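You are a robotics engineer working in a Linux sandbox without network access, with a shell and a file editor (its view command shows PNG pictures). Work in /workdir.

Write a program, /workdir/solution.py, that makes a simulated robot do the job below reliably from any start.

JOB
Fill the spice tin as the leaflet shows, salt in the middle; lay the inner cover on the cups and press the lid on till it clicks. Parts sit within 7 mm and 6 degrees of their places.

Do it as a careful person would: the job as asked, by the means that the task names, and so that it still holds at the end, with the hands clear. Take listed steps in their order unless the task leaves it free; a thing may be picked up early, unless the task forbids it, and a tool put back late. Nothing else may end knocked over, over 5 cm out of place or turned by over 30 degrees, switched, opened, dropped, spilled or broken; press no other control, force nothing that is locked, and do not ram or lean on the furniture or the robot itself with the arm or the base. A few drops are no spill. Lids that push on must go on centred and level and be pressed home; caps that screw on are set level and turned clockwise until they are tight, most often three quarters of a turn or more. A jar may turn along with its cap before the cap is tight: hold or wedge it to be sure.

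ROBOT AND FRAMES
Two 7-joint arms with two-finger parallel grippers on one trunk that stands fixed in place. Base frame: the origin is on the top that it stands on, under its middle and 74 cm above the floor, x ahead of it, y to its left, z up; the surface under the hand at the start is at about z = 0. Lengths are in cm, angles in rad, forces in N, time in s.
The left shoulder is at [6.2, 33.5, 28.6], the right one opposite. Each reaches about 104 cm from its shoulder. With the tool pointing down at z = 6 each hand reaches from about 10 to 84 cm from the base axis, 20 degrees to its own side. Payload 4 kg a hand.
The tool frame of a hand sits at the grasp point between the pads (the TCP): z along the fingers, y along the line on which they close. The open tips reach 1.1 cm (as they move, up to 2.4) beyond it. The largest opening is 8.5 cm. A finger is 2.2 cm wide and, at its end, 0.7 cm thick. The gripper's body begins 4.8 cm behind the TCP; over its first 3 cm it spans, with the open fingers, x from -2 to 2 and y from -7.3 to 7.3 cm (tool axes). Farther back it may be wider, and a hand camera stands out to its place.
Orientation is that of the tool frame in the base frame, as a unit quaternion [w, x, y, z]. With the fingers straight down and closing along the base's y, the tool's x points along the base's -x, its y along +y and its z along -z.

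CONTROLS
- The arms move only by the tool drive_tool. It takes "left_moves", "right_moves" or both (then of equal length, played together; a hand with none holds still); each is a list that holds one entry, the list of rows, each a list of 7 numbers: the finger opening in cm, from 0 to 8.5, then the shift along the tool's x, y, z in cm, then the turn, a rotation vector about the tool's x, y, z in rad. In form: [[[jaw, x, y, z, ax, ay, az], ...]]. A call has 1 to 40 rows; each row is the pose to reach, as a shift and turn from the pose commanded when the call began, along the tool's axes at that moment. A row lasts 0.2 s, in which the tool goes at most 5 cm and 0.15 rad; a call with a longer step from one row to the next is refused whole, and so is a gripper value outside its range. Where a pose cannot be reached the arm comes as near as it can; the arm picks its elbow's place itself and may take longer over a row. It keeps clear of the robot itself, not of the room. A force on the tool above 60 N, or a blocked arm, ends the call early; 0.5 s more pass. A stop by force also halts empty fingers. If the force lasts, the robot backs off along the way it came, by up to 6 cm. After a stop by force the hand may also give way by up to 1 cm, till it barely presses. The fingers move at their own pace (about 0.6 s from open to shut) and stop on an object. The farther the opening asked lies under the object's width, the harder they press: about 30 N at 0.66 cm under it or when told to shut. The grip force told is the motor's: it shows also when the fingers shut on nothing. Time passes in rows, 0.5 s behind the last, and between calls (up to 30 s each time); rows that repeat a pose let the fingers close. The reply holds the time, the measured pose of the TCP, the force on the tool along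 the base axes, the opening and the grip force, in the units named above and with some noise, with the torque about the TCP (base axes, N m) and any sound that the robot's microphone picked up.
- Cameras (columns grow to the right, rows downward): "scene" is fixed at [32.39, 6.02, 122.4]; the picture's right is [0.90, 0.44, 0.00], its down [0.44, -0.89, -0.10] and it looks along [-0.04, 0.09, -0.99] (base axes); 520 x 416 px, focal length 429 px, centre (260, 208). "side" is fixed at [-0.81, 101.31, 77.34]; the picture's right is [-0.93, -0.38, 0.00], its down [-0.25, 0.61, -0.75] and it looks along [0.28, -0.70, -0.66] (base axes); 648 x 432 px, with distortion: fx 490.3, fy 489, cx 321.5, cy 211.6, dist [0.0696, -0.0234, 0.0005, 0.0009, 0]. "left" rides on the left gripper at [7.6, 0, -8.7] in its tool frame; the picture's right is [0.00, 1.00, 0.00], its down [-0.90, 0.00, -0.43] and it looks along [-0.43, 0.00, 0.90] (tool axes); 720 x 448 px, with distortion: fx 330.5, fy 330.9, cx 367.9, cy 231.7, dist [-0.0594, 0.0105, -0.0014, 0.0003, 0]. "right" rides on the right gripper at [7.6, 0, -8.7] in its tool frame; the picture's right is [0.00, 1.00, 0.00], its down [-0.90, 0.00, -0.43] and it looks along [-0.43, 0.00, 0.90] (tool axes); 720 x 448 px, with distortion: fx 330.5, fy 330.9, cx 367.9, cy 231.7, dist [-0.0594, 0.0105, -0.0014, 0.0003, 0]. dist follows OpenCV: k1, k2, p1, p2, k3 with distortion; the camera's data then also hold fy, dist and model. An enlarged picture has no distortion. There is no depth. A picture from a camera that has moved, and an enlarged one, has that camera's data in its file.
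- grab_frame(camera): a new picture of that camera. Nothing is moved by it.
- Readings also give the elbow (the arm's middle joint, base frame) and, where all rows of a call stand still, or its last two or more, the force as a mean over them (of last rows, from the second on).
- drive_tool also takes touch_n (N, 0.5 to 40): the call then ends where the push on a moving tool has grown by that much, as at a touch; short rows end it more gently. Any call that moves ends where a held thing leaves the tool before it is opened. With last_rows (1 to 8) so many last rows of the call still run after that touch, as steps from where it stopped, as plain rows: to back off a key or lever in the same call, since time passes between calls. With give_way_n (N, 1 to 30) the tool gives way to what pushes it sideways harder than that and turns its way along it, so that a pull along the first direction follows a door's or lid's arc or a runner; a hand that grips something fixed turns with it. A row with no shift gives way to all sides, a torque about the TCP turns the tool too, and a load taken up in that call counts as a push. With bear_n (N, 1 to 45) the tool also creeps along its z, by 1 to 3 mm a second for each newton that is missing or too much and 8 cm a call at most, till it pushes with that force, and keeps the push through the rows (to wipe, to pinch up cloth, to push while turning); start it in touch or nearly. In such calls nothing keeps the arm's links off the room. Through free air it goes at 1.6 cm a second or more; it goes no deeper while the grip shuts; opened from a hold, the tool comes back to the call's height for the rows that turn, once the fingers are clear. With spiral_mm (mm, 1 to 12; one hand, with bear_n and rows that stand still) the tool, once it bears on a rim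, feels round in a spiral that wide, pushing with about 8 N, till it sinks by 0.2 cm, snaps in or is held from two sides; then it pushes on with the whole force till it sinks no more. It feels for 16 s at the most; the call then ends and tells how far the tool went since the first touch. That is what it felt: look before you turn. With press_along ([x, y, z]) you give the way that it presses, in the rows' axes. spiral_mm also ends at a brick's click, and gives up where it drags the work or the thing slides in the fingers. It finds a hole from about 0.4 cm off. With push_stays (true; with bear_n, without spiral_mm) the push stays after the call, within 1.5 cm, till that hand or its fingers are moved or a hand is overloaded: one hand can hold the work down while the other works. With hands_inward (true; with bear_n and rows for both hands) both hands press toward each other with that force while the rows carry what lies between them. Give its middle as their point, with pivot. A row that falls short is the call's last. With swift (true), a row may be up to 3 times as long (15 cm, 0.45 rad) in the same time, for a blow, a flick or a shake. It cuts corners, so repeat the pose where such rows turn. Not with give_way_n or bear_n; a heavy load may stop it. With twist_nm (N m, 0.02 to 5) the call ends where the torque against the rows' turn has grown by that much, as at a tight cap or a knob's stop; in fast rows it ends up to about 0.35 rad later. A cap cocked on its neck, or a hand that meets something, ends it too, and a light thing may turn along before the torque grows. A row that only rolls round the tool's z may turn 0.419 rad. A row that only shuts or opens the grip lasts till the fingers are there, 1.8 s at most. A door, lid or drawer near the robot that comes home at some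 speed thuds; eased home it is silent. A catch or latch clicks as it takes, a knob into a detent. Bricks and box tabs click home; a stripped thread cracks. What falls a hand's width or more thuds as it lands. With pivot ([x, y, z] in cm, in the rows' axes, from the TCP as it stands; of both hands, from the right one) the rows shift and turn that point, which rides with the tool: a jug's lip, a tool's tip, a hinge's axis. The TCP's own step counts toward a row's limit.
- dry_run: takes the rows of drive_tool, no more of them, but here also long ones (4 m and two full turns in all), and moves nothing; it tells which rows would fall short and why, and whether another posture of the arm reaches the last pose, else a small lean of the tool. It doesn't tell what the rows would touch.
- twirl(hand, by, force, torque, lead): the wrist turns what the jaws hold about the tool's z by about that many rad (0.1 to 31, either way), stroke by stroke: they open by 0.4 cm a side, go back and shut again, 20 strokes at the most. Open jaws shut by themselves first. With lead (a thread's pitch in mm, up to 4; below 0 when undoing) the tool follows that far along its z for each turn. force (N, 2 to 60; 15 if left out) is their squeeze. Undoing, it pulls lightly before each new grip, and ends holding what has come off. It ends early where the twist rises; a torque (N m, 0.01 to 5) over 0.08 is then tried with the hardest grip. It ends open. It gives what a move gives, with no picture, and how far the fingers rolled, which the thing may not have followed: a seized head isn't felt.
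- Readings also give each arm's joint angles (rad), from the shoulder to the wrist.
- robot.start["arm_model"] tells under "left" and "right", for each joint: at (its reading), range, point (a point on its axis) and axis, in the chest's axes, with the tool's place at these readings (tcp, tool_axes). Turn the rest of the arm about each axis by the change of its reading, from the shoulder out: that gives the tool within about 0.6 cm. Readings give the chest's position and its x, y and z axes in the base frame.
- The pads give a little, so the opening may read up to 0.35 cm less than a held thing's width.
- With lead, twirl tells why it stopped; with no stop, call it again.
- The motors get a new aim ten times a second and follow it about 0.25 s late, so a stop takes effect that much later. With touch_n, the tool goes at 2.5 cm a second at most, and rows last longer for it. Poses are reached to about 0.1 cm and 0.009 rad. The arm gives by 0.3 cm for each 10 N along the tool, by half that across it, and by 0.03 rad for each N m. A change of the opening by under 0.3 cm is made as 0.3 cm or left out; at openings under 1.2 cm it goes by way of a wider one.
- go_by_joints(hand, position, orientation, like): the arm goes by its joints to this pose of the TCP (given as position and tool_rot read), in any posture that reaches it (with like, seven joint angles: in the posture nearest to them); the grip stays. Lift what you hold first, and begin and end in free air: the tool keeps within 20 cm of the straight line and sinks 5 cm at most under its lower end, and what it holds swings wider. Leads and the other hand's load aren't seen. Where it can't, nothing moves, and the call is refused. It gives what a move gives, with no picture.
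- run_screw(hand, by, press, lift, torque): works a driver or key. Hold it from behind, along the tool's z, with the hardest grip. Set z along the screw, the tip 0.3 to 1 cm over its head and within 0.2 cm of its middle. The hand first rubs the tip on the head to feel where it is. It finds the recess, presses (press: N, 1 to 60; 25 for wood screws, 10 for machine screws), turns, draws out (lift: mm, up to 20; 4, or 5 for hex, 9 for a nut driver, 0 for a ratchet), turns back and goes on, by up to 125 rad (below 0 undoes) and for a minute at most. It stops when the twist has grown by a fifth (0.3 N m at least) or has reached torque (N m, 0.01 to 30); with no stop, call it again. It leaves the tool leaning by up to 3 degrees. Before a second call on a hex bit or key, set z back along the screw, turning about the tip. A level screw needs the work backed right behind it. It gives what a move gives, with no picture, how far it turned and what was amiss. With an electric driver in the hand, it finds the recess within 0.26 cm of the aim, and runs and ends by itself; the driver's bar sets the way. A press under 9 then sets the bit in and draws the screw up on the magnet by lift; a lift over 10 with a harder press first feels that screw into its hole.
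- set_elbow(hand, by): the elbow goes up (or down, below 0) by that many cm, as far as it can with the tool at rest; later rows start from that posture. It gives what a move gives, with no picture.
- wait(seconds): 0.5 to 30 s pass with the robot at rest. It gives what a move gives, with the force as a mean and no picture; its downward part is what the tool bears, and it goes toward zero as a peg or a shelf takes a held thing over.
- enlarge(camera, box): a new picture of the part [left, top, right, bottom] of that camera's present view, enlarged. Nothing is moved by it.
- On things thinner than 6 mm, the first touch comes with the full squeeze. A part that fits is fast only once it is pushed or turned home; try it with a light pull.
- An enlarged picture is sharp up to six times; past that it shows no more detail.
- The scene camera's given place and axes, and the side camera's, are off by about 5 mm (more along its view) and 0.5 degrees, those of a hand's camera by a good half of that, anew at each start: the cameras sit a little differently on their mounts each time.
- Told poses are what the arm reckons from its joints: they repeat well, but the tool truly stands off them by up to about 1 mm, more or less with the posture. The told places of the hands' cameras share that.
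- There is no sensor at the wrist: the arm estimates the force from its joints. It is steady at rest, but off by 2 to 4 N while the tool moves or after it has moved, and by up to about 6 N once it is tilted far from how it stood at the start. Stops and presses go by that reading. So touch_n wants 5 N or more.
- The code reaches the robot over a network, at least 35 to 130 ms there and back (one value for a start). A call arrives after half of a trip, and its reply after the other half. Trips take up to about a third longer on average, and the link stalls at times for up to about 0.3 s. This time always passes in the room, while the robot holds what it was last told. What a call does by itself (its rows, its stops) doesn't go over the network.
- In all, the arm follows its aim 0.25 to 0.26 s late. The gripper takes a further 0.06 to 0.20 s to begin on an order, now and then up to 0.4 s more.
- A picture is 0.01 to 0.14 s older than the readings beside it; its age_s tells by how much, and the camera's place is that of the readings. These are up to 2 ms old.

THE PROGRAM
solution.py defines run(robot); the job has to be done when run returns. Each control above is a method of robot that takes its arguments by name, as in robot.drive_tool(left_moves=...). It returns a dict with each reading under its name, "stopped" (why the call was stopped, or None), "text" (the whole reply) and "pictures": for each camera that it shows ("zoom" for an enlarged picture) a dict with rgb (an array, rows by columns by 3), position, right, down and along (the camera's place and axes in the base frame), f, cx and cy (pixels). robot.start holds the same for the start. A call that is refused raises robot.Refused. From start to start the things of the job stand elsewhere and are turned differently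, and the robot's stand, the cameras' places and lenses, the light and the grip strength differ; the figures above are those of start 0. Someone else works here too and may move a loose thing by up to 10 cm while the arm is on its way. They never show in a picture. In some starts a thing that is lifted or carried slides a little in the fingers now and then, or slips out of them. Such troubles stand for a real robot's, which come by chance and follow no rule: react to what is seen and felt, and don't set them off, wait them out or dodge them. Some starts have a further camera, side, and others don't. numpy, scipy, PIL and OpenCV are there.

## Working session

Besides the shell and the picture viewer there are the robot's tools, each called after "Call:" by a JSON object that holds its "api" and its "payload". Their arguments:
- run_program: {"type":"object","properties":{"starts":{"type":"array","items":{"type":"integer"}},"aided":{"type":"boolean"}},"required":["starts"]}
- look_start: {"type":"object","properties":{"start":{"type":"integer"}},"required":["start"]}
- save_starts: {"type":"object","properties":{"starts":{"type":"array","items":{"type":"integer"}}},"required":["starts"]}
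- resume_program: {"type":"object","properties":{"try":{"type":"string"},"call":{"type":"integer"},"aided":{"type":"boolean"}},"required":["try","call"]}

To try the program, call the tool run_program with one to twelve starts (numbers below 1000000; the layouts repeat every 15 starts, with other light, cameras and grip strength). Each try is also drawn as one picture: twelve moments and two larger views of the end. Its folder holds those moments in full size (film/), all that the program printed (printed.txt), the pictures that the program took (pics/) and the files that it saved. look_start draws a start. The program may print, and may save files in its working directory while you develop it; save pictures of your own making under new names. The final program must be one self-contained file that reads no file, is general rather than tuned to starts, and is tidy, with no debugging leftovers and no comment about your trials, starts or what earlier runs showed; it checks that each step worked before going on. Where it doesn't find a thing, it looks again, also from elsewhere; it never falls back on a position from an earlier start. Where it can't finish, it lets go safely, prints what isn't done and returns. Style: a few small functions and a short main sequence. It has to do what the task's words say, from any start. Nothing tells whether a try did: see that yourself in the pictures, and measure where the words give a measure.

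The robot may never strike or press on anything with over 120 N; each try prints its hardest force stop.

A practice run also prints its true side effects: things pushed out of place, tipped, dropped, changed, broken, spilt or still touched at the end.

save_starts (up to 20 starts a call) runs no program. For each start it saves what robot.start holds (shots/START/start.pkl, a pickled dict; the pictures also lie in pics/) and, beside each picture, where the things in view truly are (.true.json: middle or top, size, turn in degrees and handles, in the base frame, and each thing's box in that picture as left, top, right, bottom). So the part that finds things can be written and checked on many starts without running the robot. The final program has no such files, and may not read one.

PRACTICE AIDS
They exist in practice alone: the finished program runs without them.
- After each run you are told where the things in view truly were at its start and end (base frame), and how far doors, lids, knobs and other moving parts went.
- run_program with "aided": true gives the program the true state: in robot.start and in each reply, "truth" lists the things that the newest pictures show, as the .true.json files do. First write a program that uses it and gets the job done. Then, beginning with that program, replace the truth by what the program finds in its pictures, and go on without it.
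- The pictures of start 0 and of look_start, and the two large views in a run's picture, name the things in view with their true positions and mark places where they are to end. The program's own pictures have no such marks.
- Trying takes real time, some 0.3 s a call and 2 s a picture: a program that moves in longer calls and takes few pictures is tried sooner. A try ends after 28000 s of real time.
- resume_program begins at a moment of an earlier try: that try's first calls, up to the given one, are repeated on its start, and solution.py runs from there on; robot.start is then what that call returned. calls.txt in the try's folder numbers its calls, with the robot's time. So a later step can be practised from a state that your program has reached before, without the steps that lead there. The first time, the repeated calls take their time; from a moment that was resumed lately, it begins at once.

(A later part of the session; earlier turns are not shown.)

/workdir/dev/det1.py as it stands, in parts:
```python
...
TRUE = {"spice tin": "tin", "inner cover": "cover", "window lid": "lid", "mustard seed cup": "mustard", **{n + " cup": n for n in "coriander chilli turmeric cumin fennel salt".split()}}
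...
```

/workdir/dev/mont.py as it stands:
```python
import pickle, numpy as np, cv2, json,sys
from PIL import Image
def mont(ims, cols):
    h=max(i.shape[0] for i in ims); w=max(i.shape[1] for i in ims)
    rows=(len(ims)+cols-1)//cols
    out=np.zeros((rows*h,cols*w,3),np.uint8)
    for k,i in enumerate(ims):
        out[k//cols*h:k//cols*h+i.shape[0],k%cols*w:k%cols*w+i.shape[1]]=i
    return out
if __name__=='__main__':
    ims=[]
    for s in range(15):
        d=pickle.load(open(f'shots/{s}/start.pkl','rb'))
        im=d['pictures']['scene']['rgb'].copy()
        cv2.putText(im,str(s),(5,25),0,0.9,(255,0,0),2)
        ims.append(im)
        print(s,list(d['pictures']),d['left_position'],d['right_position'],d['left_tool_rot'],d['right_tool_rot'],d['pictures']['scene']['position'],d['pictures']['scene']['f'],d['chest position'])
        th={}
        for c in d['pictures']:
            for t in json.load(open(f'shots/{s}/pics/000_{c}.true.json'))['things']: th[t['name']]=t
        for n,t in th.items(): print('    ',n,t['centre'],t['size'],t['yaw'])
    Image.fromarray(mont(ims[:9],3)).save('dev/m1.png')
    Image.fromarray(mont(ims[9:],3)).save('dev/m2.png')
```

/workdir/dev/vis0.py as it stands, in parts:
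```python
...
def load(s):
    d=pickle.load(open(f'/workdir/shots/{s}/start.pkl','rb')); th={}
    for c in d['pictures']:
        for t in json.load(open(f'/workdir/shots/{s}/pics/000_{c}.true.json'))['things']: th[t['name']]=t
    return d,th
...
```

```bash
cd /workdir/dev && python - <<'E'
import pickle,numpy as np
res=pickle.load(open('cols.pkl','rb'))
for n in sorted({r['name'] for r in res}):
    print(n,(np.exp(np.mean([np.log(r['col']+20) for r in res if r['name']==n],0))-20).round())
out=pickle.load(open('dets.pkl','rb'))
print([(o['tag'],o['cam'],o['p'].tolist(),round(float(o['a']),2),round(float(o['b']),2),o['name'],round(float(o['d']),1)) for o in out if o['kind']=='cup' and min(o['a'],o['b'])>.57 and o['d']>2.5])
E
```

```text
chilli [117.  49.  43.]
coriander [153. 131.  90.]
cumin [107.  71.  50.]
fennel [ 91. 112.  55.]
mustard [42. 39. 37.]
salt [183. 180. 170.]
turmeric [178. 126.  52.]
[('s4', 'side', [22.5, -5.0], 0.92, 0.91, 'cumin', 2.6), ('s9', 'side', [73.5, 31.0], 0.58, 0.64, 'mustard', 39.2), ('s12', 'right', [81.0, 23.0], 0.64, 0.59, 'mustard', 48.3), ('s12', 'side', [21.5, 47.0], 0.72, 0.62, 'salt', 2.9), ('s12', 'side', [28.25, 37.75], 0.71, 0.73, 'chilli', 3.6)]
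```

```bash
cd /workdir/dev && cat > part1.py <<'E'
"""Fill the spice tin as the leaflet shows, lay the inner cover on the cups and press the lid home.

Lengths are in cm and angles in rad. A pose is [x, y, z, heading, lean]: the place of the TCP, the
way that the camera side of the hand faces, and how far the wrist leans toward that side.
"""
import itertools
from collections import namedtuple

import cv2
import numpy as np
from scipy.ndimage import gaussian_filter1d
from scipy.optimize import least_squares
from scipy.spatial.transform import Rotation

RING = ["coriander", "chilli", "turmeric", "cumin", "fennel", "mustard"]  # clockwise, chilli at the back
CUPS = RING + ["salt"]
COLOURS = {"coriander": (153, 131, 90), "chilli": (117, 49, 43), "turmeric": (178, 126, 52),
           "cumin": (107, 71, 50), "fennel": (91, 112, 55), "mustard": (42, 39, 37), "salt": (183, 180, 170)}

# Outer size, the round edge that the cameras measure, where the pads hold it, its height in the tin.
Shape = namedtuple("Shape", "radius height edge_radius edge_z hold_z hold_width seat_z")
CUP = Shape(2.85, 4.5, 2.71, 4.5, 3.9, 5.7, 0.4)
TIN = Shape(9.15, 7.4, 8.99, 7.4, None, None, None)
COVER = Shape(8.7, 1.9, 8.68, 0.2, 1.4, 1.85, 4.9)
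LID = Shape(9.6, 3.8, 9.27, 1.55, 3.0, 2.75, 6.35)
SHAPES = {**dict.fromkeys(CUPS, CUP), "tin": TIN, "cover": COVER, "lid": LID}
LEAFLET_HALF_WIDTH, LEAFLET_DEPTH, LEAFLET_HEIGHT = 21.0, 19.3, 26.5


# ---------------------------------------------------------------- geometry

def unit(a):
    return np.stack([np.cos(a), np.sin(a)], -1)


def angle(v):
    return np.arctan2(v[..., 1], v[..., 0])


def norm(v):
    return np.linalg.norm(v, axis=-1)


def wrap(a):
    return (a + np.pi) % (2 * np.pi) - np.pi


def turns(count):
    return np.arange(count) * 2 * np.pi / count


def lattice(*ticks):
    return np.stack(np.meshgrid(*ticks, indexing="ij"), -1)


def join(xy, *rest):
    """Append coordinates to points, broadcasting them."""
    return np.stack(np.broadcast_arrays(xy[..., 0], xy[..., 1], *rest), -1).astype(float)


# ---------------------------------------------------------------- vision

def sample(pic, xy, z):
    """Log colours that a picture shows at a 2-D array of points; NaN outside the picture."""
    ray = join(xy, z) - pic["position"]
    depth = np.maximum(ray @ pic["along"], 1e-3)
    x, y = ray @ pic["right"] / depth, ray @ pic["down"] / depth
    k1, k2, p1, p2, k3 = pic.get("dist", np.zeros(5))
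    r2 = np.minimum(x * x + y * y, 4)
    gain = 1 + r2 * (k1 + r2 * (k2 + r2 * k3))
    u = pic["f"] * (x * gain + 2 * p1 * x * y + p2 * (r2 + 2 * x * x)) + pic["cx"]
    v = pic.get("fy", pic["f"]) * (y * gain + 2 * p2 * x * y + p1 * (r2 + 2 * y * y)) + pic["cy"]
    return cv2.remap(np.log(pic["rgb"] + np.float32(20)), u.astype(np.float32), v.astype(np.float32),
                     cv2.INTER_LINEAR, borderValue=(np.nan,) * 3)


def view_grid(pic, cell):
    """Points that cover the part of the table that a picture shows."""
    height = pic["position"][2]
    ticks = np.arange(-min(1.3 * height, 75), min(1.3 * height, 75), cell)
    return (pic["position"] - height / pic["along"][2] * pic["along"])[:2] + lattice(ticks, ticks)


def slopes(pic, grid, z):
    """Gradients, as complex numbers, of blueness, greenness and brightness in a level plane."""
    red, green, blue = cv2.split(cv2.GaussianBlur(sample(pic, grid, z), (0, 0), 0.8))
    along_x, along_y = np.gradient([blue - red, green - red, 0.2 * (red + green + blue)], axis=(1, 2))
    return np.nan_to_num(along_x + 1j * along_y)


def ring_score(pic, grid, shape):
    """How far round each grid point there runs an edge of this shape, bluer outside than inside."""
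    def correlate(field, kernel):
        return sum(cv2.filter2D(np.float32(part(field)), -1, np.float32(part(kernel))) for part in (np.real, np.imag))
    cell = grid[1, 0, 0] - grid[0, 0, 0]
    reach = int(shape.edge_radius / cell) + 2
    offsets = lattice(*[np.arange(-reach, reach + 1) * cell] * 2)
    ring = np.maximum(1.2 * cell - np.abs(norm(offsets) - shape.edge_radius), 0)
    ring, outward = ring / ring.sum(), np.exp(1j * angle(offsets))
    slope = slopes(pic, grid, shape.edge_z)
    roundness = correlate((slope ** 2).sum(0) / ((np.abs(slope) ** 2).sum(0) + 0.04 ** 2), ring * outward ** 2)
    return np.minimum(roundness, correlate(slope[0] / np.hypot(np.abs(slope[0]), 0.06), ring * outward))


def spice_at(pic, xy, z):
    """The spice whose colour fills the cup at a place, or None."""
    def tone(colour):
        return np.r_[np.diff(colour), 0.25 * np.mean(colour)]
    colours = sample(pic, xy + np.linspace(0.5, 2.1, 5)[:, None, None] * unit(turns(24)), z).reshape(-1, 3)
    seen = tone(colours[np.argsort(colours.sum(1))][40:108].mean(0))
    misfit = {name: norm(seen - tone(np.log(np.add(colour, 20)))) for name, colour in COLOURS.items()}
    name = min(misfit, key=misfit.get)
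    return name if misfit[name] < 0.25 else None


def identify(pic, shape, xy):
    """Name the round thing at a place. Only the lid has a black middle."""
    if shape is CUP:
        return spice_at(pic, xy, CUP.edge_z)
    middle, around = np.median(sample(pic, xy + [[[0.6]], [[4.5]]] * unit(turns(24)), shape.edge_z)[..., 1], axis=1)
    names = {LID: "lid"} if middle < min(around - 0.4, np.log(110)) else {TIN: "tin", COVER: "cover"}
    return names.get(shape)


def detect(pic):
    """Rough places of the things that a picture shows standing at table height."""
    grid, found = view_grid(pic, 0.25), []
    for shape, needed in ((CUP, 0.68), (TIN, 0.55), (COVER, 0.55), (LID, 0.55)):
        score = ring_score(pic, grid, shape)
        peaks = (score > needed) & (score == cv2.dilate(score, np.ones((25, 25))))
        found += [(s, identify(pic, shape, xy), xy) for s, xy in zip(score[peaks], grid[peaks])]
    return {name: xy for _, name, xy in sorted(found, key=lambda f: f[0]) if name}


def edge_strength(pic, shape, xy, z, spokes, radii):
    """Along spokes round a place: the bright line of a thin rim, or the step at a disc's edge."""
    colours = sample(pic, xy + spokes[:, None] * radii[:, None], z)
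    blur = max(0.05, norm(np.r_[xy, z] - pic["position"]) / pic["f"]) / (radii[1] - radii[0])
    if shape in (CUP, TIN):
        strength = -blur ** 2 * gaussian_filter1d(colours.min(-1), blur, order=2, mode="nearest")
    else:
        strength = 0.4 * blur * norm(gaussian_filter1d(colours, blur, axis=1, order=1, mode="nearest"))
    return np.nan_to_num(strength)


def fit_circle(pic, shape, xy, z):
    """Centre and radius of the shape's edge near a place, at height z, and the share of it that shows."""
    spokes, step, radius = unit(turns(120)), 0.025, shape.edge_radius
    each = np.arange(len(spokes))
    for reach in (0.9, 0.15):
        radii = radius + np.arange(-2 * reach - 0.4, 2 * reach + 0.4, step)
        strength = edge_strength(pic, shape, xy, z, spokes, radii)
        votes = np.tanh(strength / 0.06)
        shifts = reach * lattice(*[np.linspace(-1, 1, 21)] * 2, np.linspace(-0.4, 0.4, 9)).reshape(-1, 3)
        ahead = shifts[:, :2] @ spokes.T
        meets = ahead + np.sqrt((radius + shifts[:, 2:]) ** 2 - norm(shifts[:, :2])[:, None] ** 2 + ahead ** 2)
        best = votes[each, np.rint((meets - radii[0]) / step).astype(int)].sum(1).argmax()
        peak = np.where(np.abs(radii - meets[best, :, None]) < 0.1, strength, -np.inf).argmax(1)
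        points, weights = xy + spokes * radii[peak, None], votes[each, peak].clip(0)
        xy, radius = xy + shifts[best, :2], radius + shifts[best, 2]
    fit = least_squares(lambda c: weights * (norm(points - c[:2]) - c[2]), np.r_[xy, radius], loss="cauchy", f_scale=0.03).x
    return fit[:2], fit[2], np.mean(weights * (np.abs(norm(points - fit[:2]) - fit[2]) < 0.05))


def measure(pic, shape, xy, foot=0.0):
    """The exact place of a level thing near xy with its foot at that height, or None if it is not there."""
    centre, radius, share = fit_circle(pic, shape, xy, foot + shape.edge_z)
    return centre if share > 0.35 and abs(radius - shape.edge_radius) < 0.2 else None


def find_leaflet(pics):
    """The middle of the leaflet's lower edge and the way from there to its back, as [x, y, angle]."""
    across, up = np.linspace(-0.9, 0.9, 12), np.linspace(0.05, 0.7, 6)
    outline = np.array([(u, 0, 0, -1) for u in across] + [(side, v, side, 0) for side in (-1, 1) for v in up])
    slant = np.hypot(LEAFLET_DEPTH, LEAFLET_HEIGHT)

    def whiteness(pic, poses, margin):
        u = outline[:, :1] * LEAFLET_HALF_WIDTH + margin * outline[:, 2:3]
        v = outline[:, 1:2] + margin * outline[:, 3:] / slant
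        xy = poses[:, None, :2] + u * unit(poses[:, 2:] + np.pi / 2) + v * LEAFLET_DEPTH * unit(poses[:, 2:])
        return sample(pic, xy, np.maximum(v[:, 0], 0) * LEAFLET_HEIGHT).min(-1)

    polar = lattice(np.arange(-2, 2, 0.05), np.arange(21, 85, 3), np.arange(-1, 1.1, 0.17)).reshape(-1, 3)
    poses = join(polar[:, 1:2] * unit(polar[:, 0]), polar[:, 0] + polar[:, 2])
    for margin in (3, 1.6, 0.9, 0.6):
        score = sum(np.nansum(np.tanh(3 * (whiteness(pic, poses, -margin) - whiteness(pic, poses, margin))), 1) for pic in pics)
        poses = poses[np.argsort(-score)[:100]]
        best = poses[0]
        poses = (poses[:, None] + margin * lattice(*[np.linspace(-1, 1, 5)] * 3).reshape(-1, 3) * [0.8, 0.8, 0.04]).reshape(-1, 3)
    return best


def square_to_table(pic, way):
    """The direction along the table's edges that is nearest to a given one."""
    slope = slopes(pic, view_grid(pic, 0.5), 0)[0]
    offsets = wrap(4 * (np.angle(slope) - way)) / 4
    votes, bounds = np.histogram(offsets, 180, (-np.pi / 4, np.pi / 4), weights=np.abs(slope) ** 2)
    votes = gaussian_filter1d(votes, 2, mode="wrap") * (np.abs(bounds[1:]) < 0.3)
    return way + bounds[votes.argmax():][:2].mean()
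E
cat > ev3.py <<'E'
import sys,time,glob,warnings
from part1 import *
from vis0 import load
from det1 import TRUE
np.set_printoptions(suppress=True,precision=1)
for s in map(int,sys.argv[1:]):
    d,th=load(s); P=d['pictures']; t0=time.time()
    L=th['leaflet']; a=np.radians(L['yaw']+90); foot=np.array(L['centre'][:2])-9.65*unit(a)
    e=find_leaflet([P[c] for c in('scene','left','right')]); t1=time.time()
    e2=find_leaflet([P['scene']])
    tr={TRUE[n]:np.array(t['centre'][:2]) for n,t in th.items() if n in TRUE}; seen=set(); bad=[]; mx=0; t2=time.time()
    for c in('scene','left','right'):
        for n,xy in detect(P[c]).items():
            seen.add(n); err=norm(xy-tr[n]) if n in tr else -1; mx=max(mx,err)
            if err>2 or err<0: bad.append((c,n,xy))
    print(s,'leaf',e[:2]-foot,np.degrees(wrap(e[2]-a)).round(1),'scene only',e2[:2]-foot,np.degrees(wrap(e2[2]-a)).round(1),'table',np.degrees(square_to_table(P['scene'],e[2])).round(1),'tin',th['spice tin']['yaw']+90,'max',round(mx,1),'missing',set(SHAPES)-seen or '','BAD' if bad else '',bad or '',f'{t1-t0:.1f}s {time.time()-t2:.1f}s')
E
(python ev3.py $(seq 0 14) 125 140 > /tmp/a.txt 2>&1 &) ; python ev3.py $(seq 105 119) 155 170 185 > /tmp/b.txt 2>&1; sleep 5; cat /tmp/a.txt /tmp/b.txt
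```

```text
0 leaf [0.2 0.2] 0.4 scene only [0.7 0. ] 0.4 table -0.4 tin -4.0 max 0.9 missing    3.9s 4.5s
1 leaf [ 0.4 -0.3] 0.1 scene only [0.6 1.1] -1.7 table -0.1 tin 2.0 max 0.8 missing    3.4s 4.7s
2 leaf [-0.2  0.3] 0.4 scene only [-0.1  0.2] 0.9 table 0.6 tin -7.0 max 0.9 missing    3.6s 4.1s
3 leaf [ 0.1 -0.3] 0.3 scene only [-0.8  1.2] -0.3 table 0.0 tin 7.0 max 0.8 missing {'cover'}   3.1s 4.1s
4 leaf [ 0.1 -0.7] -0.3 scene only [0.5 1. ] 2.1 table 1.4 tin 1.0 max 1.4 missing {'salt'}   3.5s 4.4s
5 leaf [-0.1  0.2] 0.1 scene only [ 0.2 -0.1] 0.3 table -46.2 tin -47.0 max 0.8 missing    3.7s 4.8s
6 leaf [0.1 1. ] 0.9 scene only [0.7 0.4] 3.5 table -0.4 tin -2.0 max 1.3 missing {'lid'}   3.6s 4.9s
7 leaf [0.1 0.3] 0.9 scene only [-0.2  0.9] -0.7 table -0.4 tin -2.0 max 1.0 missing {'salt'}   3.8s 4.5s
8 leaf [-0.1  0.1] -0.3 scene only [1.4 0.3] 0.7 table -0.0 tin -1.0 max 1.7 missing {'salt'}   3.6s 4.0s
9 leaf [ 0.3 -0.6] -0.7 scene only [-0.3  0.8] 0.9 table 0.1 tin -2.0 max 0.8 missing {'salt'}   3.4s 4.2s
10 leaf [-0.1  0.3] 0.1 scene only [-0.2  1.3] -0.4 table -0.7 tin 3.0 max 0.8 missing {'cover', 'salt'}   3.4s 3.8s
11 leaf [-0.  -0.1] 0.3 scene only [ 1.5 -0.5] -0.5 table 0.1 tin 3.0 max 1.9 missing {'cumin'}   3.1s 4.1s
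12 leaf [-0.1  0.2] -0.3 scene only [-0.5  1.1] 1.1 table 0.9 tin 2.0 max 1.3 missing    2.9s 4.0s
13 leaf [0.3 0.5] 1.3 scene only [0.6 1.2] 0.6 table 0.0 tin -1.0 max 1.4 missing {'salt'}   3.5s 3.5s
14 leaf [-0.1  0.1] -0.1 scene only [0.9 0.7] -0.1 table 0.1 tin -1.0 max 1.1 missing {'lid', 'cover'}   3.1s 4.4s
125 leaf [0.8 0.7] 0.3 scene only [-0.6  0.3] 3.5 table -45.5 tin -47.0 max 1.0 missing    3.4s 3.6s
140 leaf [ 1.1 -0.2] 3.6 scene only [ 2. -0.] 1.3 table -45.1 tin -47.0 max 68.7 missing {'lid', 'salt'} BAD [('right', 'turmeric', array([67.2, -7. ]))] 3.4s 3.7s
105 leaf [0.2 0.5] 0.6 scene only [0.3 0.9] 1.2 table 0.3 tin -4.0 max 0.4 missing    3.5s 5.1s
106 leaf [-0.2  0.2] -0.7 scene only [-1.   0.4] -0.9 table 0.1 tin 2.0 max 1.3 missing {'lid'}   3.5s 4.3s
107 leaf [-0.1 -0.8] -0.1 scene only [-0.9 -1.2] 1.4 table 0.1 tin -7.0 max 1.9 missing {'salt'}   3.2s 4.3s
108 leaf [-0.1 -0.5] 0.3 scene only [-0.8  1.9] -0.1 table -0.5 tin 7.0 max 1.6 missing {'cover'}   3.4s 4.0s
109 leaf [ 0.1 -0.4] -0.1 scene only [ 0.5 -0.1] -1.4 table 0.2 tin 1.0 max 0.7 missing    4.0s 4.5s
110 leaf [ 0.3 -0.9] 2.9 scene only [ 0.9 -1. ] 1.9 table -45.3 tin -47.0 max 1.4 missing {'salt', 'lid'}   3.8s 4.9s
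111 leaf [-0.5 -0.2] -0.6 scene only [-1.5  0.1] -1.2 table -0.9 tin -2.0 max 1.7 missing    4.0s 4.8s
112 leaf [0.1 0.2] -0.2 scene only [0.  0.4] 0.5 table -0.4 tin -2.0 max 0.5 missing {'salt'}   3.4s 4.1s
113 leaf [0.2 0.3] 0.5 scene only [-0.   0.2] 1.5 table 0.3 tin -1.0 max 0.9 missing {'salt'}   4.0s 4.0s
114 leaf [ 0.7 -0.3] -0.1 scene only [0.7 0.7] -0.1 table 0.2 tin -2.0 max 1.4 missing    3.8s 4.7s
115 leaf [-0.3 -0. ] -0.9 scene only [-1.9  0.6] -0.8 table -0.7 tin 3.0 max 1.8 missing {'cover'}   3.4s 4.3s
116 leaf [ 0.  -0.6] 0.3 scene only [0.5 2.1] 0.0 table -0.4 tin 3.0 max 1.3 missing {'cover', 'salt'}   3.1s 4.1s
117 leaf [ 0.3 -0.9] -0.5 scene only [ 0.  -1.1] 0.7 table -0.3 tin 2.0 max 1.3 missing {'cover', 'salt'}   3.2s 4.1s
118 leaf [-0.4  0.1] 0.6 scene only [-0.8  1.4] -0.8 table 0.3 tin -1.0 max 2.0 missing {'cover'} BAD [('scene', 'coriander', array([31.2,  5.7])), ('scene', 'fennel', array([22.7, 37.5]))] 2.9s 3.9s
119 leaf [0.3 0.9] 0.3 scene only [0.4 1.4] -0.1 table -0.4 tin -1.0 max 1.2 missing {'salt'}   3.1s 3.9s
155 leaf [0.3 0.3] 1.1 scene only [0.2 0.3] 1.0 table -44.6 tin -47.0 max 0.9 missing    3.5s 3.9s
170 leaf [-0.3 -0.2] -0.7 scene only [ 0.6 -0.5] -0.3 table -45.5 tin -47.0 max 1.5 missing    3.4s 3.5s
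185 leaf [-0.6 -0.5] -0.5 scene only [0.8 0.5] 0.9 table -45.3 tin -47.0 max 1.3 missing    3.1s 4.3s
```

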